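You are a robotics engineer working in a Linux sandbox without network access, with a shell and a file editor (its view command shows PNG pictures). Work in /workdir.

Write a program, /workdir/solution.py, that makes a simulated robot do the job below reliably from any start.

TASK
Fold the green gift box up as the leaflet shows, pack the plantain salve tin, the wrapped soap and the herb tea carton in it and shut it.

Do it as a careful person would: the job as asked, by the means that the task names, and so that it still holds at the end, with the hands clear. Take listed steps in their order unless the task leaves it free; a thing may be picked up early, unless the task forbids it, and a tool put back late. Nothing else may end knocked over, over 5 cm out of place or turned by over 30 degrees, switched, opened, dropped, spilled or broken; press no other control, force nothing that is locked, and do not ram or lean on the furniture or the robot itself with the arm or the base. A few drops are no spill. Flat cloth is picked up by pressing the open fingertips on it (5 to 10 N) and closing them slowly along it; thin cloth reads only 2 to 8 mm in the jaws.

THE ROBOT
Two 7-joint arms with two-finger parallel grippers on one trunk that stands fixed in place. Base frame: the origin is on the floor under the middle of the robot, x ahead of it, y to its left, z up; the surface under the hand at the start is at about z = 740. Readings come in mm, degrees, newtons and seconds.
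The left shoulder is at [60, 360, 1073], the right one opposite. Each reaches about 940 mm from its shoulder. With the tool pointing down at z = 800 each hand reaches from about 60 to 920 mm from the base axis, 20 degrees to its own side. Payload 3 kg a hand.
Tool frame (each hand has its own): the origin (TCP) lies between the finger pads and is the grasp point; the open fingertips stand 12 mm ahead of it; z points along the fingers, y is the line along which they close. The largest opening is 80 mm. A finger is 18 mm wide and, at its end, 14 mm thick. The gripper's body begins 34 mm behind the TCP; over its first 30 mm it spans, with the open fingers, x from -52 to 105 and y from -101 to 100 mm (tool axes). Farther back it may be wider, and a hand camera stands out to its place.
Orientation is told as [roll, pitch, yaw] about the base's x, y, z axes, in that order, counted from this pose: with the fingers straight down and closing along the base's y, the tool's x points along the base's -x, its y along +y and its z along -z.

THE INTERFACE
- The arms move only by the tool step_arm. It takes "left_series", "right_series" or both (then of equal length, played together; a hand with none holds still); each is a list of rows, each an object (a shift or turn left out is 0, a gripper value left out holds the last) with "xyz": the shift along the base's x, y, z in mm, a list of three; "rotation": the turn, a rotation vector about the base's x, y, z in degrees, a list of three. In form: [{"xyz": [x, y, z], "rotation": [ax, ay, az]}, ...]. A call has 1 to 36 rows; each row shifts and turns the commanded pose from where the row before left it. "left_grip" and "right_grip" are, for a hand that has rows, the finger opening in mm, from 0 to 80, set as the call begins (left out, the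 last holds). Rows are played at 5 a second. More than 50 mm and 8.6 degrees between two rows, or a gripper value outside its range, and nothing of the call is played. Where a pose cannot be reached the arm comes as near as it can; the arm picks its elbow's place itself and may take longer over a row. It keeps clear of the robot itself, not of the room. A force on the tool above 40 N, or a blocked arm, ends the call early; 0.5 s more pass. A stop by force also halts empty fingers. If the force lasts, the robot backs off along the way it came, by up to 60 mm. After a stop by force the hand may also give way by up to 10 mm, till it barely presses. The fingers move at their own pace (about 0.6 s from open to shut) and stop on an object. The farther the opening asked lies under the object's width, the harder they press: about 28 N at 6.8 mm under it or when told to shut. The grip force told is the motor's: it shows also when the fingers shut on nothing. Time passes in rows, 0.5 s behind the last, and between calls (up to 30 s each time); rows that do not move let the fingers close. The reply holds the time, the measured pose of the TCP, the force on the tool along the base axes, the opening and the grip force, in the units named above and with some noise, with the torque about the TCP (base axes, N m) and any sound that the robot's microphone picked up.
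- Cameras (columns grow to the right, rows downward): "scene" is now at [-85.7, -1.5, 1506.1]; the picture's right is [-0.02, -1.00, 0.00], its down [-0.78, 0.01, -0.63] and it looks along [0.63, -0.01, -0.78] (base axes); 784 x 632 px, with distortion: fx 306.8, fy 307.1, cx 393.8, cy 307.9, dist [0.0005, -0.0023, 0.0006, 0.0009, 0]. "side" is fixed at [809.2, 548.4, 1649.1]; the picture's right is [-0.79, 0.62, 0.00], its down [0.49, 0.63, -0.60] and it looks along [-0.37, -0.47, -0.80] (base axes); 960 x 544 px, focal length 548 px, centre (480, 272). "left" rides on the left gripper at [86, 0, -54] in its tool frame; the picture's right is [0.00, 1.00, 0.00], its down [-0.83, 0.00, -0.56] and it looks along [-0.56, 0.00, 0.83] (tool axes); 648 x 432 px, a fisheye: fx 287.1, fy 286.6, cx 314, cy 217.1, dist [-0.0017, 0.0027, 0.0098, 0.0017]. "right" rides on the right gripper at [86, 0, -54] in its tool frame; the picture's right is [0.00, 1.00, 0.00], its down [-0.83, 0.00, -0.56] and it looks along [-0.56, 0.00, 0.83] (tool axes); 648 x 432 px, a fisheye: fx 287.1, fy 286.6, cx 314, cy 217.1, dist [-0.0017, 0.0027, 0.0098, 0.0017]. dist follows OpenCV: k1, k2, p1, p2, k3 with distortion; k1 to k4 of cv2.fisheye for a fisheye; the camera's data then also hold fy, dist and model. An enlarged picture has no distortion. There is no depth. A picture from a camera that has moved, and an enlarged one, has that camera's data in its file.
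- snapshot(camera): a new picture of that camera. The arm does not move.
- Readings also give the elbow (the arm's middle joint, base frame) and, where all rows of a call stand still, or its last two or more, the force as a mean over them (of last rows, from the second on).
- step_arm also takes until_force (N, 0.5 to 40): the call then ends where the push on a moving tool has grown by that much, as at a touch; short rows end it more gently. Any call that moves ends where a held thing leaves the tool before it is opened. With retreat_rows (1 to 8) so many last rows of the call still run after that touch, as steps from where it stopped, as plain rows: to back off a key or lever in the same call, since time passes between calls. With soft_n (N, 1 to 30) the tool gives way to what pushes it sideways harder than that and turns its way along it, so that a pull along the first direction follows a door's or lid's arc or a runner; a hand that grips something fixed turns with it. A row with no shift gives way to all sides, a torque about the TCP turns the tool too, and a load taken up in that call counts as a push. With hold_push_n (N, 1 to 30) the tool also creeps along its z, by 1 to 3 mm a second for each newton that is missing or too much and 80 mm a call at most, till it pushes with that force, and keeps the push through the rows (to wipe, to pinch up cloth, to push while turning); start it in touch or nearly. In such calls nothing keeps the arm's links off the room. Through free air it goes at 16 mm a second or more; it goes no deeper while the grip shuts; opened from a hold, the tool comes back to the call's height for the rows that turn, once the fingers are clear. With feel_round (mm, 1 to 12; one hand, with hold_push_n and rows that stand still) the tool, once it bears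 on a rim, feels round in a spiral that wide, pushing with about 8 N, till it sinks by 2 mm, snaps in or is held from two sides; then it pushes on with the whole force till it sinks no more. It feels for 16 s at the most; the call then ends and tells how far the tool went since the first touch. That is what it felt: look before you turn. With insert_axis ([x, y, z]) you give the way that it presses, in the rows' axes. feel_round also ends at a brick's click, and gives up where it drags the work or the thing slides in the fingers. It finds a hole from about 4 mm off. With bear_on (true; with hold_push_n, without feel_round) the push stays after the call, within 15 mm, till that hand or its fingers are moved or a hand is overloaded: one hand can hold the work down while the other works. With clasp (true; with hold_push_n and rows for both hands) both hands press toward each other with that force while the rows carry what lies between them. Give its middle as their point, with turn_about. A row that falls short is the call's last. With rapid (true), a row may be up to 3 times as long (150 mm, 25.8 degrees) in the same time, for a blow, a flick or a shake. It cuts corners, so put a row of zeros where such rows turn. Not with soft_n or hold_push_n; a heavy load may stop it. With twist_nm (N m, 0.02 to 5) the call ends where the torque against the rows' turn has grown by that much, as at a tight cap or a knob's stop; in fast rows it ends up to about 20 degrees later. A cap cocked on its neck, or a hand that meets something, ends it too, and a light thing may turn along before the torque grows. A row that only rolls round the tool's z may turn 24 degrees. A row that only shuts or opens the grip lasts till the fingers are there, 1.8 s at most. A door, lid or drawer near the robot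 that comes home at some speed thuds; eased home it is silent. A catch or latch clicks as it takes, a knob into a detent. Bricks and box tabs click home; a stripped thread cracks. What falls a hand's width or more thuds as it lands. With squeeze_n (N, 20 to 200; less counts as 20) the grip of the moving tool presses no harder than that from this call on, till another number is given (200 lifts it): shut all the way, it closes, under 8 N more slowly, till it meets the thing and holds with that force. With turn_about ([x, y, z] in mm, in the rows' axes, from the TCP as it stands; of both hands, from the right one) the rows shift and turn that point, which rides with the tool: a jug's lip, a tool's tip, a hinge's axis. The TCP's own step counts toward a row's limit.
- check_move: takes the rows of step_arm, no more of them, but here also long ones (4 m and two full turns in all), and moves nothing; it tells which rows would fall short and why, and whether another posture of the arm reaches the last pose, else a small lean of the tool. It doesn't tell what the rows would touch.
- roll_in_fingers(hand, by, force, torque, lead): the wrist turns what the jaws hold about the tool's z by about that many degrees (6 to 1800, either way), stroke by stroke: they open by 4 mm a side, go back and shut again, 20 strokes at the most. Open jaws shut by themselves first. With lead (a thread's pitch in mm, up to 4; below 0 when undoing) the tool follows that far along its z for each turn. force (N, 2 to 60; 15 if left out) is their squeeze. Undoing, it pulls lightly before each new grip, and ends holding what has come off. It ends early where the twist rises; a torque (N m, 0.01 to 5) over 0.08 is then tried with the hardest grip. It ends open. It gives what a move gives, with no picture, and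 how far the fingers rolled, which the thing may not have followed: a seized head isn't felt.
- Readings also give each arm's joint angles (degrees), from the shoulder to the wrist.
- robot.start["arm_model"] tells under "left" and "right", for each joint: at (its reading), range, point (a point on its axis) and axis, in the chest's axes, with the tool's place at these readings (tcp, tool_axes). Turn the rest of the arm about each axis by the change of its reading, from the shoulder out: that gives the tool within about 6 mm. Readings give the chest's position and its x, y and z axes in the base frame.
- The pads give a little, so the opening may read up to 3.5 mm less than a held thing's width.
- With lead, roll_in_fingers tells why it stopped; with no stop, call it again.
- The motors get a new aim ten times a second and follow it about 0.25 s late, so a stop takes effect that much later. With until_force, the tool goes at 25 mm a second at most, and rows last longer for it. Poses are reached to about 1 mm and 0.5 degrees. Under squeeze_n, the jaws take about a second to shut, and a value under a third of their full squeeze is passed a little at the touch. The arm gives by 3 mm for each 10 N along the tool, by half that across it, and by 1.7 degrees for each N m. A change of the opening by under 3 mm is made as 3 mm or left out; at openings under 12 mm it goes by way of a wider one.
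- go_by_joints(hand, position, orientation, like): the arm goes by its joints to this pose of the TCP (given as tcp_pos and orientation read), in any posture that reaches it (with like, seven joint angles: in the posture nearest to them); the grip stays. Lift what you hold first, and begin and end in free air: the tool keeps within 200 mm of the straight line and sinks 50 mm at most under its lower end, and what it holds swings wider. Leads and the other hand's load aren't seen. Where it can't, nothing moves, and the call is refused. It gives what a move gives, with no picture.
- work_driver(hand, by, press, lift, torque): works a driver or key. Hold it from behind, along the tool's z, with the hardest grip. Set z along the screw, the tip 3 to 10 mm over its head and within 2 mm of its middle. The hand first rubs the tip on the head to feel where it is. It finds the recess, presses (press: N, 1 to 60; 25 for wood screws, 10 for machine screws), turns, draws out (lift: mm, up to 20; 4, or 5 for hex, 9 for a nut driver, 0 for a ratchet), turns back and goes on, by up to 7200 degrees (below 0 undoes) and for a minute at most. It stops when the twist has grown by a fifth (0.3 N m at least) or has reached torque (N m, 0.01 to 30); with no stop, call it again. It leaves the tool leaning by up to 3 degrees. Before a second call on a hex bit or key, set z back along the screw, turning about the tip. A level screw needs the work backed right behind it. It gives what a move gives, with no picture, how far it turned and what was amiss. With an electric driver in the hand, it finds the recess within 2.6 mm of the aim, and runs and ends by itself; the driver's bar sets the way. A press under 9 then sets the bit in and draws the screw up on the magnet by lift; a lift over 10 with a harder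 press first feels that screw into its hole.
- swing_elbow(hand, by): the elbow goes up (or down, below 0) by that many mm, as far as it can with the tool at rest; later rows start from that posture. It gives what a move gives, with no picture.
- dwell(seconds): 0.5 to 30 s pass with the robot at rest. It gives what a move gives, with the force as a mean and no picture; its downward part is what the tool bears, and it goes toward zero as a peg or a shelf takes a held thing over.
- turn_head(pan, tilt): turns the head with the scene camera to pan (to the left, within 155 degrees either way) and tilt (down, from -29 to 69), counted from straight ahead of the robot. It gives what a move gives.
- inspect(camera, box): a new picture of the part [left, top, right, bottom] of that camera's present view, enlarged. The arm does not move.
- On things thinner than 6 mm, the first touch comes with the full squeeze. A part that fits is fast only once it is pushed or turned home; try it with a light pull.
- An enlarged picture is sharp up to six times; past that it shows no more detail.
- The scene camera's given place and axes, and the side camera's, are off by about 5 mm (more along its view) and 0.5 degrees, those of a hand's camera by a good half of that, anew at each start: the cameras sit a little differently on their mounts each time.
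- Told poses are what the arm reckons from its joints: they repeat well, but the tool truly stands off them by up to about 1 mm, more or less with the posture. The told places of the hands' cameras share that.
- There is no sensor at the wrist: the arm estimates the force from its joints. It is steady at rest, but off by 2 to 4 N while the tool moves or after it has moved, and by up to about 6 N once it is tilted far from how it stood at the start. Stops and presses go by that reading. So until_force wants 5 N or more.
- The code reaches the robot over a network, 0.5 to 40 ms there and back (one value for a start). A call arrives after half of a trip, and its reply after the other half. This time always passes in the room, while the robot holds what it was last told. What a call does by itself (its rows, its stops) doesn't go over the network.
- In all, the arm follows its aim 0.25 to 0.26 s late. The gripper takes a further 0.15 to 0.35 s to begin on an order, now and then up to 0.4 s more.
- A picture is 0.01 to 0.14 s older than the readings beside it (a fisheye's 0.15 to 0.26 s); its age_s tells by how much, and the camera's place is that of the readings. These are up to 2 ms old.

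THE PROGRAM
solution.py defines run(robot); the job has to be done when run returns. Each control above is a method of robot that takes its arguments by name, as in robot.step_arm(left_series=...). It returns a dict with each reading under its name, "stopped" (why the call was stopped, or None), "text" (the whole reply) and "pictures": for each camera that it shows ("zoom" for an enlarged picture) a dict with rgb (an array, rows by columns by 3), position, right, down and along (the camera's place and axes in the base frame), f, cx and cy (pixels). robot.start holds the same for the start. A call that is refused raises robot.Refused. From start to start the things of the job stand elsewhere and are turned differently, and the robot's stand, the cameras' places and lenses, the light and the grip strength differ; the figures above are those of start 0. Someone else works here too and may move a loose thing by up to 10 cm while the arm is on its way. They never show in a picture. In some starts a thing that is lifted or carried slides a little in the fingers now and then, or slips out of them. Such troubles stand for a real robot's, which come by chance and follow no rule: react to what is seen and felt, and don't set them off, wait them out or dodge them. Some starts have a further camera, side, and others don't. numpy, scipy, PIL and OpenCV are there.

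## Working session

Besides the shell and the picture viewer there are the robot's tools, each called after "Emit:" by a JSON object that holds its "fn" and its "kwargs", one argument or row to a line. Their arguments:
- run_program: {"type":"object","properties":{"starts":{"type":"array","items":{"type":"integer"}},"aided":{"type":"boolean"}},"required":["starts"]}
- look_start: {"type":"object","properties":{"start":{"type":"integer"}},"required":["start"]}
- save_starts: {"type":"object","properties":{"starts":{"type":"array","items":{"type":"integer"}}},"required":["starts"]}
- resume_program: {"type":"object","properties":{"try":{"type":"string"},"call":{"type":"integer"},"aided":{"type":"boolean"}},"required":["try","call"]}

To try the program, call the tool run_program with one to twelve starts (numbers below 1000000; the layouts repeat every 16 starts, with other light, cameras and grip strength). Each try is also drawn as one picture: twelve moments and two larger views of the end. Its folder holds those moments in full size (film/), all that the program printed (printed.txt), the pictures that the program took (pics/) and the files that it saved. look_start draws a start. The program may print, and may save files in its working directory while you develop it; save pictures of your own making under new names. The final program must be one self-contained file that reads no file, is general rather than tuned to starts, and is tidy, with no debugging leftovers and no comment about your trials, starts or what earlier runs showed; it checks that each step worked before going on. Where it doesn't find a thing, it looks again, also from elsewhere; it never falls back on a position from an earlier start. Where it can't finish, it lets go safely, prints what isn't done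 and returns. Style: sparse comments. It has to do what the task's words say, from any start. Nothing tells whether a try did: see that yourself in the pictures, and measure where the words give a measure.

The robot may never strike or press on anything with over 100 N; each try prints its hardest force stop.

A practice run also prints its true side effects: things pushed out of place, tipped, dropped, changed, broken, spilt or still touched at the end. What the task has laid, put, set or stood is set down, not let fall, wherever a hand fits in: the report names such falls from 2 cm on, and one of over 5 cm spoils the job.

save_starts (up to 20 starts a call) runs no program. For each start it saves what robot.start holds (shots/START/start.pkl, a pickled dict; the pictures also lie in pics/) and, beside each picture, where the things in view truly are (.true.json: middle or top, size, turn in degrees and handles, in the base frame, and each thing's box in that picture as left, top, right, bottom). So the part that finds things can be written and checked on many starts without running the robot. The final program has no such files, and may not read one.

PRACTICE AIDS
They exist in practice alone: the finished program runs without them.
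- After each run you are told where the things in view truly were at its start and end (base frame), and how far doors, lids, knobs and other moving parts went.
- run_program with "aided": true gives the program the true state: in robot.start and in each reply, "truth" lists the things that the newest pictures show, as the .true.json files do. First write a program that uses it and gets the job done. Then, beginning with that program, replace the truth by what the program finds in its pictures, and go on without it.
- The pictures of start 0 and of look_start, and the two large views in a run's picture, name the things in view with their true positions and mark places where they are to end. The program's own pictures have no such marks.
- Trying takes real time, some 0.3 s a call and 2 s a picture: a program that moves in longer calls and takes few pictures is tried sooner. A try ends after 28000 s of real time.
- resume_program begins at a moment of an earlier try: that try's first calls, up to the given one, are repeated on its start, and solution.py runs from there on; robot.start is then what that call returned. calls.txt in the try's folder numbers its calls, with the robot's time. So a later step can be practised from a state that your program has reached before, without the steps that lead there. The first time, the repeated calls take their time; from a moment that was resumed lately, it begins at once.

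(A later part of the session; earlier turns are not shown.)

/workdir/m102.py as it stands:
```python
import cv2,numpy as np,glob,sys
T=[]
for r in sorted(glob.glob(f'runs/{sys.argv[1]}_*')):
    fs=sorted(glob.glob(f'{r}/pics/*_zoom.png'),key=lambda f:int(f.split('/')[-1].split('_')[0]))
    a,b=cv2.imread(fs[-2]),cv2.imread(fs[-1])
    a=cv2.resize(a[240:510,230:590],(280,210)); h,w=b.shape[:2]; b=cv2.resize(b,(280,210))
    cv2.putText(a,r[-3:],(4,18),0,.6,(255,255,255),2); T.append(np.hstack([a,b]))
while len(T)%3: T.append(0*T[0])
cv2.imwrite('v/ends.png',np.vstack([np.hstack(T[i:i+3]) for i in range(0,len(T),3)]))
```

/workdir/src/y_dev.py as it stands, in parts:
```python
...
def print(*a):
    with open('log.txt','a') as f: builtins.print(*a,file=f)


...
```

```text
truly, at the end (base frame, mm): green gift box middle [535.0, -4.0, 741.0], turned -94.0 degrees; plantain salve tin middle [533.0, -3.0, 752.0], turned -67.0 degrees; green gift box inside top [539.0, -5.0, 743.0], turned -94.0 degrees; wrapped soap middle [540.0, 45.0, 752.0], turned 173.0 degrees; herb tea carton middle [531.0, -53.0, 752.0], turned 179.0 degrees; green gift box right wall top middle [528.0, -94.0, 798.0], turned to 94.2 degrees (shut 90.0, open 0.0); green gift box left wall top middle [542.0, 86.0, 798.0], turned to 93.8 degrees (shut 90.0, open 0.0); green gift box right outer wall middle [528.0, -98.0, 770.0], turned to 89.5 degrees (shut 90.0, open 0.0); green gift box right front ear middle [498.0, -92.0, 769.0], turned to 89.4 degrees (shut 90.0, open 0.0); green gift box right inner wall middle [528.0, -91.0, 770.0], turned to 85.0 degrees (shut 90.0, open 0.0); green gift box right back ear middle [557.0, -96.0, 768.0], turned to 89.5 degrees (shut 90.0, open 0.0);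 green gift box left front ear middle [512.0, 88.0, 769.0], turned to 89.4 degrees (shut 90.0, open 0.0); green gift box right lid wing middle [529.0, -85.0, 776.0], turned to 94.2 degrees (shut 90.0, open 0.0); green gift box left outer wall middle [542.0, 89.0, 770.0], turned to 89.5 degrees (shut 90.0, open 0.0); green gift box left inner wall middle [541.0, 82.0, 770.0], turned to 85.5 degrees (shut 90.0, open 0.0); green gift box left lid wing middle [542.0, 75.0, 776.0], turned to 95.5 degrees (shut 90.0, open 0.0)
truly, parts that move: green gift box left lid wing turns from 90 (shut) to 0 (open) degrees: 0 at the start, 0 to 160.4 on the way, 95.5 at the end; green gift box tuck flap turns from 90 (shut) to 0 (open) degrees: -0 at the start, -0 to 109.5 on the way, 88.3 at the end; green gift box lid turns from 90 (shut) to 0 (open) degrees: -0 at the start, -0 to 91.3 on the way, 91.3 at the end; green gift box left back ear turns from 90 (shut) to 0 (open) degrees: 0 at the start, -24.8 to 135.7 on the way, 89.5 at the end; green gift box back wall turns from 90 (shut) to 0 (open) degrees: -0 at the start, -0 to 146.7 on the way, 91.3 at the end; green gift box right front ear turns from 90 (shut) to 0 (open) degrees: -0 at the start, -10.9 to 132.7 on the way, 89.4 at the end; green gift box right inner wall turns from 90 (shut) to 0 (open) degrees: 0 at the start, 0 to 110.7 on the way, 85 at the end; green gift box right wall top turns from 90 (shut) to 0 (open) degrees: 0 at the start, -0.1 to 95 on the way, 94.2 at the end
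The box is folded, packed and shut.

start 136: the program ran to its end; ended at 968 s after 530 calls; force stops 0; side effects: none; picture: runs/110_start136/film.png
truly, at the start (base frame, mm): green gift box middle [576.0, -23.0, 741.0], turned -99.0 degrees; plantain salve tin middle [526.0, 216.0, 749.0], turned -160.0 degrees; green gift box inside top [580.0, -24.0, 743.0], turned -99.0 degrees; wrapped soap middle [716.0, 296.0, 749.0], turned -158.0 degrees; herb tea carton middle [737.0, -326.0, 749.0], turned 3.0 degrees; green gift box left front ear middle [516.0, 101.0, 741.0], turned to -0.0 degrees (shut 90.0, open 0.0); green gift box right inner wall middle [546.0, -206.0, 741.0], turned to 0.0 degrees (shut 90.0, open 0.0); green gift box left inner wall middle [606.0, 160.0, 741.0], turned to 0.0 degrees (shut 90.0, open 0.0); green gift box left wall top middle [601.0, 129.0, 741.0], turned to 0.0 degrees (shut 90.0, open 0.0); green gift box right wall top middle [551.0, -175.0, 741.0], turned to 0.0 degrees (shut 90.0, open 0.0); green gift box right back ear middle [636.0, -147.0, 741.0], turned to 0.0 degrees (shut 90.0, open 0.0); green gift box left outer wall middle [596.0, 97.0, 741.0], turned to -0.0 degrees (shut 90.0, open 0.0); green gift box right outer wall middle [556.0, -143.0, 741.0], turned to -0.0 degrees (shut 90.0, open 0.0); green gift box right lid wing middle [718.0, -151.0, 741.0], turned to 0.0 degrees (shut 90.0, open 0.0); green gift box front wall middle [497.0, -10.0, 741.0], turned to -0.0 degrees (shut 90.0, open 0.0); green gift box right front ear middle [479.0, -121.0, 741.0], turned to -0.0 degrees (shut 90.0, open 0.0)
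truly, at the end (base frame, mm): green gift box middle [497.0, -3.0, 741.0], turned -95.0 degrees; plantain salve tin middle [495.0, -4.0, 752.0], turned -164.0 degrees; green gift box inside top [501.0, -3.0, 743.0], turned -95.0 degrees; wrapped soap middle [505.0, 48.0, 752.0], turned 171.0 degrees; herb tea carton middle [495.0, -53.0, 752.0], turned -3.0 degrees; green gift box right wall top middle [489.0, -93.0, 798.0], turned to 93.8 degrees (shut 90.0, open 0.0); green gift box left wall top middle [506.0, 87.0, 798.0], turned to 94.8 degrees (shut 90.0, open 0.0); green gift box right outer wall middle [488.0, -96.0, 770.0], turned to 89.5 degrees (shut 90.0, open 0.0); green gift box right back ear middle [517.0, -95.0, 768.0], turned to 89.5 degrees (shut 90.0, open 0.0); green gift box right inner wall middle [489.0, -89.0, 770.0], turned to 85.4 degrees (shut 90.0, open 0.0); green gift box left outer wall middle [506.0, 90.0, 770.0], turned to 89.5 degrees (shut 90.0, open 0.0); green gift box right front ear middle [459.0, -90.0, 769.0], turned to 89.4 degrees (shut 90.0, open 0.0); green gift box left front ear middle [476.0, 90.0, 769.0], turned to 89.4 degrees (shut 90.0, open 0.0); green gift box right lid wing middle [490.0, -82.0, 776.0], turned to 96.9 degrees (shut 90.0, open 0.0); green gift box left inner wall middle [505.0, 83.0, 770.0], turned to 84.7 degrees (shut 90.0, open 0.0); green gift box left lid wing middle [505.0, 77.0, 776.0], turned to 95.8 degrees (shut 90.0, open 0.0)
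truly, parts that move: green gift box left front ear turns from 90 (shut) to 0 (open) degrees: -0 at the start, -15.9 to 136.6 on the way, 89.4 at the end; green gift box right inner wall turns from 90 (shut) to 0 (open) degrees: 0 at the start, -0.1 to 112.4 on the way, 85.4 at the end; green gift box left inner wall turns from 90 (shut) to 0 (open) degrees: 0 at the start, 0 to 108.8 on the way, 84.7 at the end; green gift box left wall top turns from 90 (shut) to 0 (open) degrees: 0 at the start, -0.1 to 99.3 on the way, 94.8 at the end; green gift box right wall top turns from 90 (shut) to 0 (open) degrees: 0 at the start, -0.1 to 95 on the way, 93.8 at the end; green gift box right back ear turns from 90 (shut) to 0 (open) degrees: 0 at the start, -23.2 to 131.4 on the way, 89.5 at the end; green gift box left outer wall turns from 90 (shut) to 0 (open) degrees: -0 at the start, -0.7 to 90.4 on the way, 89.5 at the end; green gift box right outer wall turns from 90 (shut) to 0 (open) degrees: -0 at the start, -0 to 90.5 on the way, 89.5 at the end
The box is folded, packed and shut.

start 137: the program ran to its end; ended at 991 s after 527 calls; force stops 0; side effects: none; picture: runs/110_start137/film.png
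truly, at the start (base frame, mm): green gift box middle [599.0, 170.0, 741.0], turned -137.0 degrees; plantain salve tin middle [524.0, 409.0, 749.0], turned -115.0 degrees; green gift box inside top [601.0, 167.0, 743.0], turned -137.0 degrees; wrapped soap middle [744.0, 420.0, 749.0], turned 59.0 degrees; herb tea carton middle [588.0, -175.0, 749.0], turned -167.0 degrees; green gift box right inner wall middle [463.0, 44.0, 741.0], turned to 0.0 degrees (shut 90.0, open 0.0); green gift box right wall top middle [486.0, 65.0, 741.0], turned to 0.0 degrees (shut 90.0, open 0.0); green gift box right back ear middle [570.0, 35.0, 741.0], turned to 0.0 degrees (shut 90.0, open 0.0); green gift box right outer wall middle [509.0, 87.0, 741.0], turned to -0.0 degrees (shut 90.0, open 0.0); green gift box right lid wing middle [633.0, -18.0, 741.0], turned to 0.0 degrees (shut 90.0, open 0.0); green gift box right front ear middle [462.0, 151.0, 741.0], turned to -0.0 degrees (shut 90.0, open 0.0); green gift box front wall middle [544.0, 229.0, 741.0], turned to 0.0 degrees (shut 90.0, open 0.0); green gift box back wall middle [654.0, 111.0, 741.0], turned to -0.0 degrees (shut 90.0, open 0.0); green gift box lid middle [708.0, 53.0, 741.0], turned to -0.0 degrees (shut 90.0, open 0.0); green gift box left front ear middle [627.0, 305.0, 741.0], turned to -0.0 degrees (shut 90.0, open 0.0); green gift box tuck flap middle [760.0, -3.0, 741.0], turned to -0.0 degrees (shut 90.0, open 0.0)
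truly, at the end (base frame, mm): green gift box middle [530.0, 59.0, 742.0], turned -91.0 degrees; plantain salve tin middle [527.0, 60.0, 752.0], turned -120.0 degrees; green gift box inside top [534.0, 59.0, 743.0], turned -91.0 degrees; wrapped soap middle [533.0, 108.0, 752.0], turned -4.0 degrees; herb tea carton middle [532.0, 10.0, 753.0], turned -178.0 degrees; green gift box left wall top middle [532.0, 149.0, 798.0], turned to 94.9 degrees (shut 90.0, open 0.0); green gift box left front ear middle [502.0, 149.0, 769.0], turned to 89.4 degrees (shut 90.0, open 0.0); green gift box left outer wall middle [532.0, 152.0, 770.0], turned to 89.6 degrees (shut 90.0, open 0.0); green gift box left inner wall middle [532.0, 145.0, 770.0], turned to 85.4 degrees (shut 90.0, open 0.0); green gift box left lid wing middle [532.0, 139.0, 776.0], turned to 95.2 degrees (shut 90.0, open 0.0); green gift box left back ear middle [561.0, 148.0, 768.0], turned to 89.5 degrees (shut 90.0, open 0.0); green gift box lid middle [531.0, 59.0, 796.0], turned to 91.3 degrees (shut 90.0, open 0.0); green gift box front wall middle [477.0, 59.0, 770.0], turned to 89.2 degrees (shut 90.0, open 0.0); green gift box tuck flap middle [480.0, 59.0, 769.0], turned to 88.2 degrees (shut 90.0, open 0.0); green gift box right wall top middle [529.0, -32.0, 798.0], turned to 94.0 degrees (shut 90.0, open 0.0); green gift box back wall middle [582.0, 58.0, 770.0], turned to 91.2 degrees (shut 90.0, open 0.0)
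truly, parts that move: green gift box right inner wall turns from 90 (shut) to 0 (open) degrees: 0 at the start, 0 to 111 on the way, 85.2 at the end; green gift box right wall top turns from 90 (shut) to 0 (open) degrees: 0 at the start, -0.1 to 95 on the way, 94 at the end; green gift box right back ear turns from 90 (shut) to 0 (open) degrees: 0 at the start, -28 to 134.7 on the way, 89.5 at the end; green gift box right outer wall turns from 90 (shut) to 0 (open) degrees: -0 at the start, -0 to 90.4 on the way, 89.6 at the end; green gift box right lid wing turns from 90 (shut) to 0 (open) degrees: 0 at the start, 0 to 162.4 on the way, 96.4 at the end; green gift box right front ear turns from 90 (shut) to 0 (open) degrees: -0 at the start, -16.6 to 132.8 on the way, 89.5 at the end; green gift box front wall turns from 90 (shut) to 0 (open) degrees: 0 at the start, 0 to 142.3 on the way, 89.2 at the end; green gift box back wall turns from 90 (shut) to 0 (open) degrees: -0 at the start, -0 to 148.2 on the way, 91.2 at the end
The box is folded, packed and shut.

start 138: the program ran to its end; ended at 988 s after 543 calls; force stops 0; side effects: none; picture: runs/110_start138/film.png
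truly, at the start (base frame, mm): green gift box middle [617.0, 93.0, 741.0], turned 173.0 degrees; plantain salve tin middle [423.0, 277.0, 749.0], turned -139.0 degrees; green gift box inside top [617.0, 89.0, 743.0], turned 173.0 degrees; wrapped soap middle [447.0, 419.0, 749.0], turned -166.0 degrees; herb tea carton middle [547.0, -271.0, 749.0], turned -131.0 degrees; green gift box tuck flap middle [587.0, -141.0, 741.0], turned to -0.0 degrees (shut 90.0, open 0.0); green gift box lid middle [597.0, -66.0, 741.0], turned to -0.0 degrees (shut 90.0, open 0.0); green gift box right lid wing middle [495.0, -53.0, 741.0], turned to 0.0 degrees (shut 90.0, open 0.0); green gift box right front ear middle [516.0, 186.0, 741.0], turned to -0.0 degrees (shut 90.0, open 0.0); green gift box front wall middle [628.0, 173.0, 741.0], turned to 0.0 degrees (shut 90.0, open 0.0); green gift box left lid wing middle [699.0, -80.0, 741.0], turned to 0.0 degrees (shut 90.0, open 0.0); green gift box back wall middle [607.0, 12.0, 741.0], turned to -0.0 degrees (shut 90.0, open 0.0); green gift box right back ear middle [495.0, 28.0, 741.0], turned to 0.0 degrees (shut 90.0, open 0.0); green gift box right outer wall middle [496.0, 109.0, 741.0], turned to -0.0 degrees (shut 90.0, open 0.0); green gift box left front ear middle [739.0, 157.0, 741.0], turned to -0.0 degrees (shut 90.0, open 0.0); green gift box right wall top middle [465.0, 113.0, 741.0], turned to 0.0 degrees (shut 90.0, open 0.0)
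truly, at the end (base frame, mm): green gift box middle [444.0, -1.0, 741.0], turned -91.0 degrees; plantain salve tin middle [441.0, 0.0, 752.0], turned -142.0 degrees; green gift box inside top [448.0, -1.0, 743.0], turned -91.0 degrees; wrapped soap middle [447.0, 48.0, 752.0], turned 176.0 degrees; herb tea carton middle [445.0, -52.0, 752.0], turned -179.0 degrees; green gift box right wall top middle [442.0, -91.0, 798.0], turned to 94.1 degrees (shut 90.0, open 0.0); green gift box left wall top middle [446.0, 90.0, 798.0], turned to 94.9 degrees (shut 90.0, open 0.0); green gift box right outer wall middle [442.0, -94.0, 770.0], turned to 89.5 degrees (shut 90.0, open 0.0); green gift box left outer wall middle [446.0, 93.0, 770.0], turned to 89.6 degrees (shut 90.0, open 0.0); green gift box right back ear middle [471.0, -91.0, 768.0], turned to 89.5 degrees (shut 90.0, open 0.0); green gift box left back ear middle [475.0, 89.0, 768.0], turned to 89.5 degrees (shut 90.0, open 0.0); green gift box right inner wall middle [443.0, -87.0, 770.0], turned to 85.2 degrees (shut 90.0, open 0.0); green gift box left inner wall middle [446.0, 86.0, 770.0], turned to 85.3 degrees (shut 90.0, open 0.0); green gift box right lid wing middle [443.0, -81.0, 776.0], turned to 94.4 degrees (shut 90.0, open 0.0); green gift box left front ear middle [416.0, 90.0, 769.0], turned to 89.4 degrees (shut 90.0, open 0.0); green gift box right front ear middle [413.0, -90.0, 769.0], turned to 89.4 degrees (shut 90.0, open 0.0)
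truly, parts that move: green gift box tuck flap turns from 90 (shut) to 0 (open) degrees: -0 at the start, -0 to 111.3 on the way, 88.3 at the end; green gift box lid turns from 90 (shut) to 0 (open) degrees: -0 at the start, -0 to 91.3 on the way, 91.3 at the end; green gift box right lid wing turns from 90 (shut) to 0 (open) degrees: 0 at the start, 0 to 158.5 on the way, 94.4 at the end; green gift box right front ear turns from 90 (shut) to 0 (open) degrees: -0 at the start, -17 to 133.2 on the way, 89.4 at the end; green gift box front wall turns from 90 (shut) to 0 (open) degrees: 0 at the start, 0 to 142.4 on the way, 89.2 at the end; green gift box left lid wing turns from 90 (shut) to 0 (open) degrees: 0 at the start, 0 to 164.1 on the way, 97.8 at the end; green gift box back wall turns from 90 (shut) to 0 (open) degrees: -0 at the start, -0 to 147.7 on the way, 91.3 at the end; green gift box right back ear turns from 90 (shut) to 0 (open) degrees: 0 at the start, -27.7 to 138.5 on the way, 89.5 at the end
The box is folded, packed and shut.

start 139: the program ran to its end; ended at 1020 s after 549 calls; force stops 2, the hardest at 40 N; side effects: none; picture: runs/110_start139/film.png
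truly, at the start (base frame, mm): green gift box middle [458.0, -167.0, 741.0], turned 46.0 degrees; plantain salve tin middle [544.0, 318.0, 749.0], turned 81.0 degrees; green gift box inside top [455.0, -164.0, 743.0], turned 46.0 degrees; wrapped soap middle [504.0, 183.0, 749.0], turned -126.0 degrees; herb tea carton middle [500.0, -400.0, 749.0], turned 24.0 degrees; green gift box front wall middle [515.0, -223.0, 741.0], turned to -0.0 degrees (shut 90.0, open 0.0); green gift box left front ear middle [436.0, -303.0, 741.0], turned to -0.0 degrees (shut 90.0, open 0.0); green gift box right front ear middle [594.0, -142.0, 741.0], turned to -0.0 degrees (shut 90.0, open 0.0); green gift box left outer wall middle [372.0, -254.0, 741.0], turned to -0.0 degrees (shut 90.0, open 0.0); green gift box right outer wall middle [543.0, -79.0, 741.0], turned to -0.0 degrees (shut 90.0, open 0.0); green gift box left wall top middle [350.0, -277.0, 741.0], turned to 0.0 degrees (shut 90.0, open 0.0); green gift box right wall top middle [565.0, -57.0, 741.0], turned to 0.0 degrees (shut 90.0, open 0.0); green gift box back wall middle [400.0, -110.0, 741.0], turned to -0.0 degrees (shut 90.0, open 0.0); green gift box left inner wall middle [328.0, -299.0, 741.0], turned to 0.0 degrees (shut 90.0, open 0.0); green gift box left back ear middle [322.0, -192.0, 741.0], turned to 0.0 degrees (shut 90.0, open 0.0); green gift box right inner wall middle [587.0, -34.0, 741.0], turned to 0.0 degrees (shut 90.0, open 0.0)
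truly, at the end (base frame, mm): green gift box middle [440.0, -13.0, 742.0], turned -96.0 degrees; plantain salve tin middle [436.0, -12.0, 752.0], turned 78.0 degrees; green gift box inside top [444.0, -14.0, 743.0], turned -96.0 degrees; wrapped soap middle [447.0, 36.0, 752.0], turned 171.0 degrees; herb tea carton middle [436.0, -64.0, 753.0], turned -4.0 degrees; green gift box right wall top middle [430.0, -103.0, 798.0], turned to 93.7 degrees (shut 90.0, open 0.0); green gift box right back ear middle [459.0, -106.0, 768.0], turned to 89.5 degrees (shut 90.0, open 0.0); green gift box right outer wall middle [430.0, -106.0, 770.0], turned to 89.5 degrees (shut 90.0, open 0.0); green gift box right inner wall middle [430.0, -99.0, 770.0], turned to 85.6 degrees (shut 90.0, open 0.0); green gift box left wall top middle [450.0, 76.0, 798.0], turned to 95.0 degrees (shut 90.0, open 0.0); green gift box right lid wing middle [432.0, -93.0, 776.0], turned to 95.2 degrees (shut 90.0, open 0.0); green gift box right front ear middle [400.0, -100.0, 769.0], turned to 89.4 degrees (shut 90.0, open 0.0); green gift box left outer wall middle [450.0, 80.0, 770.0], turned to 89.6 degrees (shut 90.0, open 0.0); green gift box left front ear middle [420.0, 80.0, 769.0], turned to 89.4 degrees (shut 90.0, open 0.0); green gift box left back ear middle [478.0, 73.0, 768.0], turned to 89.5 degrees (shut 90.0, open 0.0); green gift box left inner wall middle [449.0, 73.0, 770.0], turned to 85.1 degrees (shut 90.0, open 0.0)
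truly, parts that move: green gift box front wall turns from 90 (shut) to 0 (open) degrees: -0 at the start, -0 to 142.3 on the way, 89.1 at the end; green gift box left front ear turns from 90 (shut) to 0 (open) degrees: -0 at the start, -16.7 to 132.3 on the way, 89.4 at the end; green gift box right front ear turns from 90 (shut) to 0 (open) degrees: -0 at the start, -16.7 to 131.9 on the way, 89.4 at the end; green gift box left outer wall turns from 90 (shut) to 0 (open) degrees: -0 at the start, -0 to 90.4 on the way, 89.6 at the end; green gift box right outer wall turns from 90 (shut) to 0 (open) degrees: -0 at the start, -0 to 90.4 on the way, 89.5 at the end; green gift box left wall top turns from 90 (shut) to 0 (open) degrees: 0 at the start, -0.2 to 99.5 on the way, 95 at the end; green gift box right wall top turns from 90 (shut) to 0 (open) degrees: 0 at the start, -0.1 to 95 on the way, 93.7 at the end; green gift box back wall turns from 90 (shut) to 0 (open) degrees: -0 at the start, -0 to 148.1 on the way, 91.3 at the end
The box is folded, packed and shut.

start 140: the program ran to its end; ended at 1009 s after 557 calls; force stops 1, the hardest at 40 N; side effects: none; picture: runs/110_start140/film.png
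truly, at the start (base frame, mm): green gift box middle [707.0, -9.0, 741.0], turned 63.0 degrees; plantain salve tin middle [510.0, 262.0, 749.0], turned -156.0 degrees; green gift box inside top [703.0, -7.0, 743.0], turned 63.0 degrees; wrapped soap middle [648.0, 229.0, 749.0], turned -41.0 degrees; herb tea carton middle [570.0, -288.0, 749.0], turned 111.0 degrees; green gift box right lid wing middle [611.0, 156.0, 741.0], turned to 0.0 degrees (shut 90.0, open 0.0); green gift box right back ear middle [688.0, 128.0, 741.0], turned to 0.0 degrees (shut 90.0, open 0.0); green gift box left inner wall middle [622.0, -174.0, 741.0], turned to 0.0 degrees (shut 90.0, open 0.0); green gift box left wall top middle [636.0, -146.0, 741.0], turned to 0.0 degrees (shut 90.0, open 0.0); green gift box right inner wall middle [791.0, 156.0, 741.0], turned to 0.0 degrees (shut 90.0, open 0.0); green gift box left outer wall middle [651.0, -117.0, 741.0], turned to -0.0 degrees (shut 90.0, open 0.0); green gift box right wall top middle [777.0, 128.0, 741.0], turned to 0.0 degrees (shut 90.0, open 0.0); green gift box tuck flap middle [497.0, 99.0, 741.0], turned to -0.0 degrees (shut 90.0, open 0.0); green gift box left back ear middle [584.0, -73.0, 741.0], turned to 0.0 degrees (shut 90.0, open 0.0); green gift box lid middle [564.0, 65.0, 741.0], turned to -0.0 degrees (shut 90.0, open 0.0); green gift box right outer wall middle [762.0, 99.0, 741.0], turned to -0.0 degrees (shut 90.0, open 0.0)
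truly, at the end (base frame, mm): green gift box middle [506.0, -1.0, 741.0], turned -89.0 degrees; plantain salve tin middle [504.0, -1.0, 752.0], turned -159.0 degrees; green gift box inside top [510.0, -1.0, 743.0], turned -89.0 degrees; wrapped soap middle [508.0, 48.0, 752.0], turned -2.0 degrees; herb tea carton middle [509.0, -51.0, 752.0], turned 3.0 degrees; green gift box right wall top middle [507.0, -91.0, 798.0], turned to 94.1 degrees (shut 90.0, open 0.0); green gift box left wall top middle [505.0, 89.0, 798.0], turned to 94.1 degrees (shut 90.0, open 0.0); green gift box right outer wall middle [507.0, -95.0, 770.0], turned to 89.5 degrees (shut 90.0, open 0.0); green gift box right front ear middle [477.0, -92.0, 769.0], turned to 89.4 degrees (shut 90.0, open 0.0); green gift box left outer wall middle [505.0, 92.0, 770.0], turned to 89.5 degrees (shut 90.0, open 0.0); green gift box left front ear middle [475.0, 89.0, 769.0], turned to 89.4 degrees (shut 90.0, open 0.0); green gift box right inner wall middle [507.0, -88.0, 770.0], turned to 85.2 degrees (shut 90.0, open 0.0); green gift box right back ear middle [536.0, -91.0, 768.0], turned to 89.5 degrees (shut 90.0, open 0.0); green gift box right lid wing middle [508.0, -81.0, 776.0], turned to 95.1 degrees (shut 90.0, open 0.0); green gift box left inner wall middle [505.0, 85.0, 770.0], turned to 85.1 degrees (shut 90.0, open 0.0); green gift box left back ear middle [534.0, 89.0, 768.0], turned to 89.5 degrees (shut 90.0, open 0.0)
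truly, parts that move: green gift box right lid wing turns from 90 (shut) to 0 (open) degrees: 0 at the start, 0 to 159.6 on the way, 95.1 at the end; green gift box right back ear turns from 90 (shut) to 0 (open) degrees: 0 at the start, -27.1 to 138.9 on the way, 89.5 at the end; green gift box left inner wall turns from 90 (shut) to 0 (open) degrees: 0 at the start, 0 to 106.7 on the way, 85.1 at the end; green gift box left wall top turns from 90 (shut) to 0 (open) degrees: 0 at the start, -0.1 to 99.5 on the way, 94.1 at the end; green gift box right inner wall turns from 90 (shut) to 0 (open) degrees: 0 at the start, -0.1 to 109.6 on the way, 85.2 at the end; green gift box left outer wall turns from 90 (shut) to 0 (open) degrees: -0 at the start, -0.2 to 90.4 on the way, 89.5 at the end; green gift box right wall top turns from 90 (shut) to 0 (open) degrees: 0 at the start, -0.1 to 96.7 on the way, 94.1 at the end; green gift box tuck flap turns from 90 (shut) to 0 (open) degrees: -0 at the start, -0 to 114.2 on the way, 88.2 at the end
The box is folded, packed and shut.

start 141: the program ran to its end; ended at 1000 s after 540 calls; force stops 1, the hardest at 40 N; side effects: none; picture: runs/110_start141/film.png
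truly, at the start (base frame, mm): green gift box middle [505.0, -92.0, 741.0], turned -52.0 degrees; plantain salve tin middle [573.0, 215.0, 749.0], turned 123.0 degrees; green gift box inside top [508.0, -90.0, 743.0], turned -52.0 degrees; wrapped soap middle [699.0, 197.0, 749.0], turned -63.0 degrees; herb tea carton middle [424.0, -301.0, 749.0], turned 173.0 degrees; green gift box left lid wing middle [567.0, 88.0, 741.0], turned to 0.0 degrees (shut 90.0, open 0.0); green gift box left back ear middle [497.0, 45.0, 741.0], turned to 0.0 degrees (shut 90.0, open 0.0); green gift box left inner wall middle [390.0, 53.0, 741.0], turned to 0.0 degrees (shut 90.0, open 0.0); green gift box left wall top middle [409.0, 28.0, 741.0], turned to 0.0 degrees (shut 90.0, open 0.0); green gift box left outer wall middle [429.0, 3.0, 741.0], turned to -0.0 degrees (shut 90.0, open 0.0); green gift box lid middle [631.0, 7.0, 741.0], turned to -0.0 degrees (shut 90.0, open 0.0); green gift box back wall middle [568.0, -42.0, 741.0], turned to -0.0 degrees (shut 90.0, open 0.0); green gift box tuck flap middle [690.0, 54.0, 741.0], turned to -0.0 degrees (shut 90.0, open 0.0); green gift box left front ear middle [372.0, -53.0, 741.0], turned to -0.0 degrees (shut 90.0, open 0.0); green gift box right front ear middle [512.0, -230.0, 741.0], turned to -0.0 degrees (shut 90.0, open 0.0); green gift box right wall top middle [600.0, -213.0, 741.0], turned to 0.0 degrees (shut 90.0, open 0.0)
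truly, at the end (base frame, mm): green gift box middle [442.0, -8.0, 742.0], turned -97.0 degrees; plantain salve tin middle [438.0, -7.0, 752.0], turned 124.0 degrees; green gift box inside top [446.0, -8.0, 743.0], turned -97.0 degrees; wrapped soap middle [449.0, 43.0, 752.0], turned -9.0 degrees; herb tea carton middle [439.0, -57.0, 753.0], turned 175.0 degrees; green gift box right wall top middle [431.0, -97.0, 798.0], turned to 93.6 degrees (shut 90.0, open 0.0); green gift box left wall top middle [452.0, 82.0, 798.0], turned to 94.8 degrees (shut 90.0, open 0.0); green gift box right back ear middle [460.0, -101.0, 768.0], turned to 89.5 degrees (shut 90.0, open 0.0); green gift box right outer wall middle [431.0, -101.0, 770.0], turned to 89.5 degrees (shut 90.0, open 0.0); green gift box right inner wall middle [432.0, -93.0, 770.0], turned to 85.7 degrees (shut 90.0, open 0.0); green gift box right lid wing middle [433.0, -87.0, 776.0], turned to 96.2 degrees (shut 90.0, open 0.0); green gift box left outer wall middle [453.0, 85.0, 770.0], turned to 89.5 degrees (shut 90.0, open 0.0); green gift box right front ear middle [401.0, -94.0, 769.0], turned to 89.4 degrees (shut 90.0, open 0.0); green gift box left front ear middle [423.0, 85.0, 769.0], turned to 89.4 degrees (shut 90.0, open 0.0); green gift box left back ear middle [481.0, 78.0, 768.0], turned to 89.5 degrees (shut 90.0, open 0.0); green gift box left inner wall middle [452.0, 78.0, 770.0], turned to 84.4 degrees (shut 90.0, open 0.0)
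truly, parts that move: green gift box left lid wing turns from 90 (shut) to 0 (open) degrees: 0 at the start, 0 to 161.1 on the way, 96 at the end; green gift box left back ear turns from 90 (shut) to 0 (open) degrees: 0 at the start, -27.8 to 139.4 on the way, 89.5 at the end; green gift box left inner wall turns from 90 (shut) to 0 (open) degrees: 0 at the start, 0 to 106.5 on the way, 84.4 at the end; green gift box left wall top turns from 90 (shut) to 0 (open) degrees: 0 at the start, 0 to 99.1 on the way, 94.8 at the end; green gift box left outer wall turns from 90 (shut) to 0 (open) degrees: -0 at the start, -1.3 to 90.4 on the way, 89.5 at the end; green gift box lid turns from 90 (shut) to 0 (open) degrees: -0 at the start, -0 to 91.3 on the way, 91.3 at the end; green gift box back wall turns from 90 (shut) to 0 (open) degrees: -0 at the start, -0 to 148.2 on the way, 91.3 at the end; green gift box tuck flap turns from 90 (shut) to 0 (open) degrees: -0 at the start, -0 to 114.4 on the way, 88.3 at the end
The box is folded, packed and shut.
```

```bash
cd /workdir && cp solution.py keep/final_110.py && cp -r src keep/src_110 && python3 m102.py 110 && for d in runs/110_*; do echo "== $d"; cat $d/printed.txt; done
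```

```text
== runs/110_start1020
The box is folded, packed and shut.
== runs/110_start1073
set_aside: the fingers do not get down beside the soap
The box is folded, packed and shut.
== runs/110_start1079
set_aside: the tin is not in the fingers
The box is folded, packed and shut.
== runs/110_start1095
The box is folded, packed and shut.
== runs/110_start134
The box is folded, packed and shut.
== runs/110_start135
The box is folded, packed and shut.
== runs/110_start136
The box is folded, packed and shut.
== runs/110_start137
The box is folded, packed and shut.
== runs/110_start138
The box is folded, packed and shut.
== runs/110_start139
The box is folded, packed and shut.
== runs/110_start140
The box is folded, packed and shut.
== runs/110_start141
The box is folded, packed and shut.
```

View /workdir/v/ends.png

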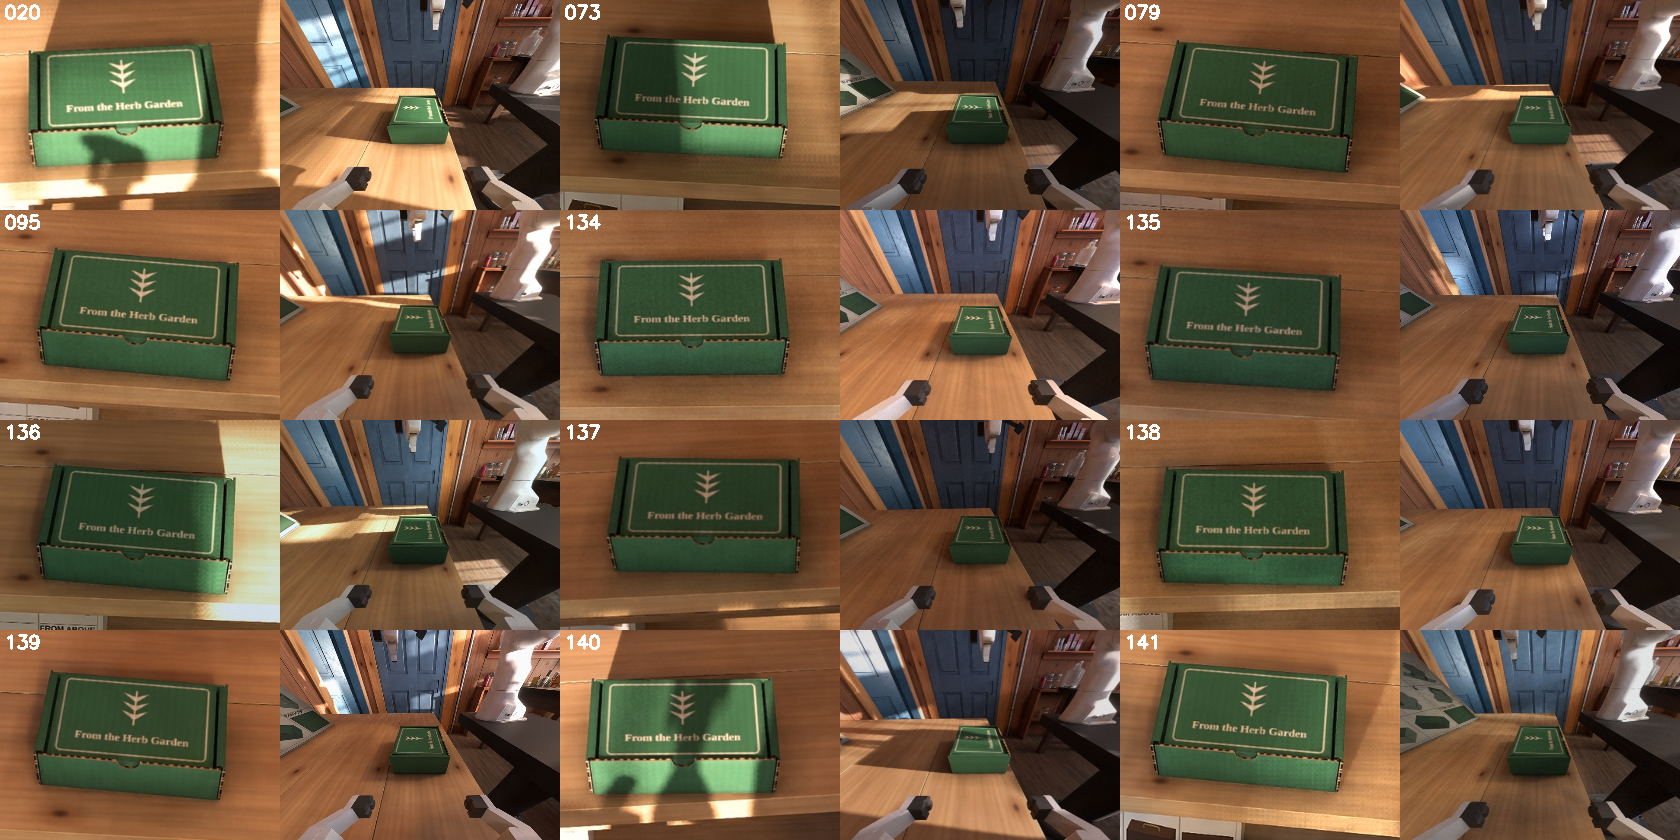

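```bash
cd /workdir && cmp solution.py keep/final_110.py && echo same; grep -nE "^(import|from) " solution.py; echo '--- suspicious'; grep -nEi "open\(|imwrite|imread|pickle|np\.(load|save)|truth|aided|debug|TODO|os\.|trial|start [0-9]" solution.py; echo '--- prints'; grep -n "print(" solution.py; echo '--- comments'; grep -n "#" solution.py; python3 -m pyflakes solution.py 2>&1 | head; python3 - <<'E'
import ast,re
s=open('solution.py').read()
t=ast.parse(s)
for n in ast.walk(t):
    if isinstance(n,(ast.FunctionDef,ast.ClassDef)) and len(re.findall(r'\b'+n.name+r'\b',s))<2: print('unused',n.name)
E
tail -70 solution.py
```

```text
same
6:from contextlib import suppress
7:from functools import cached_property
9:import cv2
10:import numpy as np
11:from scipy.optimize import least_squares
12:from scipy.spatial.transform import Rotation
--- suspicious
477:                while (trial := cost(values + change)) < best:
478:                    best, values = trial, values + change
506:        trial = Box(box.x, box.y, yaw, box.folds)
508:            shape = np.float32(silhouette(trial, view, 4))
510:            middle = trial.world(MIDDLE)
514:            trial = Box(trial.x + dx, trial.y + dy, yaw, box.folds)
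515:        found.append((score, trial))
--- prints
1309:            print(f'{step.__name__}: {trouble}')
1413:            print(f'Stopped: {trouble}. Not done:', ', '.join(name for _, name in steps[done:]))
1416:    print('The box is folded, packed and shut.')
--- comments
79:MIDDLE = vec(0, 40, 0)  # of the flat blank
141:TIP = 12.0  # from the TCP to the fingertips
309:BORDERS = {'soap': (63, 37.6, 1), 'carton': (68.5, 36, -1)}  # of the labels: length, width, light or dark
311:# Tints are (log R/G, log B/G); those of the goods count from the wood's.
329:        if wood.sum() > 500:  # the table top, the lightest wood in sight, tells the colour cast
333:        if card.mean() > 0.1:  # wood in the sun is too pale for that, and the card sets it right
335:        bleached = rgb[..., :2].min(axis=2) > np.maximum(190, rgb[..., 2] + 88)  # yellow in the sun
338:        blue = self.tint[..., 1] + 0.7 * np.minimum(red + 0.3, 0)  # in daylight the card turns bluish
553:    lengths, depths = np.arange(-350, 300, 5.0), np.arange(280, 640, 1.5)  # beyond the robot's own trunk
647:JUT = 72  # from the table's edge to the middle of the box's floor while it is folded
668:        self.moved = set()  # goods that have been set aside
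669:        self.loose = []  # creases that have been bent and that nothing holds yet
784:        half = np.clip(0.65 * turn, -35, 35)  # the fingertips slip
994:            for _ in range(5):  # a tight pinch would take up the push, a slack one lets the tabs spring back
1051:        self.hold_front(-1, 50, 27)  # its body backs the lid
1091:CARRYING = stance(front=10)  # leaning, so that the wrist clears the upright lid
1092:REACH = 828  # from below a shoulder, when picking
1221:        axes = rot('y', -15 * side) @ CARRYING  # tipped, the palm clears the side wall
1257:        felt = self.arms.pose(s)[0][2] - spot[2]  # too high by as much as the hand has given way
1297:            axes = camera_out(s, 4) if abs(spot[0]) > 190 else stance(front=7)  # clear of the lid's wing
1395:        self.box = self.box.but({'lid': min(3, self.box.folds['lid'])})  # the bent flap can make it seem to lean
python3.13: No module named pyflakes
unused run
        if self.box.folds['front'] < 35:
            self.lay_out()
        self.fold_front()

    def fold(self):
        if not any(self.attempt(self.survey, *lookout) for lookout in ((135, 210), (130, 260), (170, 230))):
            raise Trouble('the workplace cannot be made out')
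        self.loose = [('front ear', s) for s in HAND]
        self.crease({'front': 86}, 6, self.front_wall)
        self.loose += ['lid', *(('back ear', s) for s in HAND)]
        self.crease({'back': 89}, 6, self.fold_back)
        for s in (1, -1):
            self.crease({('front ear', s): 81, ('back ear', s): 81}, 12, self.fold_ears, s)
        for s in (1, -1):
            self.side(s)
        self.settle('front', 'back')

    def side(self, s):
        outer, inner = ('outer', s), ('inner', s)
        self.crease({outer: 49}, 12, self.raise_side, s)
        self.arms.clicks = 0
        for _ in range(3):
            if self.box.folds[inner] == 0:
                self.stroke({outer: 90}, self.roll_side, s)
        if self.arms.clicks < 2 or self.box.folds[outer] < 84:
            raise Trouble(f'the tabs of the {HAND[s]} wall do not click home')
        self.settle(outer, ('front ear', s), ('back ear', s))

    def settle(self, *names):
        self.box = self.box.but(dict.fromkeys(names, 90))
        self.loose = [name for name in self.loose if name not in names]

    def fill(self):
        for name in GOODS:
            for _ in range(5):
                self.attempt(self.stow, name)
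                self.look()
                if self.packed(name):
                    break
            if not self.in_box(name):
                raise Trouble(f'the {name} does not get into the box')
        for name in ('carton', 'soap') * 2:
            self.attempt(self.draw_in, name)

    def shut(self):
        self.crease({('wing', 1): 93}, 8, self.fold_wing, 1)
        self.crease({'tuck': 50}, 14, self.start_tuck)
        self.crease({('wing', -1): 93}, 8, self.fold_wing, -1)
        self.box = self.box.but({'lid': min(3, self.box.folds['lid'])})  # the bent flap can make it seem to lean
        for _ in range(3):
            self.attempt(self.shut_lid)
            self.look_at_lid()
            if self.box.folds['lid'] > 86:
                return
            if self.box.folds['lid'] > 25:
                break
        raise Trouble('the lid does not stay shut')


def run(robot):
    job = Job(robot)
    steps = [(job.fold, 'fold the box up'), (job.fill, 'pack the goods'), (job.shut, 'shut the lid')]
    for done, (step, _) in enumerate(steps):
        try:
            step()
        except (Trouble, robot.Refused) as trouble:
            print(f'Stopped: {trouble}. Not done:', ', '.join(name for _, name in steps[done:]))
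            job.let_go()
            return
    print('The box is folded, packed and shut.')
```

```bash
cd /workdir && for d in runs/110_*; do echo "== $d"; grep -iE "stop|left the|leaves|thud|slip" $d/calls.txt | cut -c1-200 | head -6; done; head -3 runs/110_start1079/calls.txt | cut -c1-300
```

```text
== runs/110_start1020
== runs/110_start1073
== runs/110_start1079
== runs/110_start1095
== runs/110_start134
== runs/110_start135
== runs/110_start136
== runs/110_start137
== runs/110_start138
== runs/110_start139
== runs/110_start140
== runs/110_start141
1 2.0 s step_arm
2 2.9 s go_by_joints
3 3.8 s go_by_joints
```

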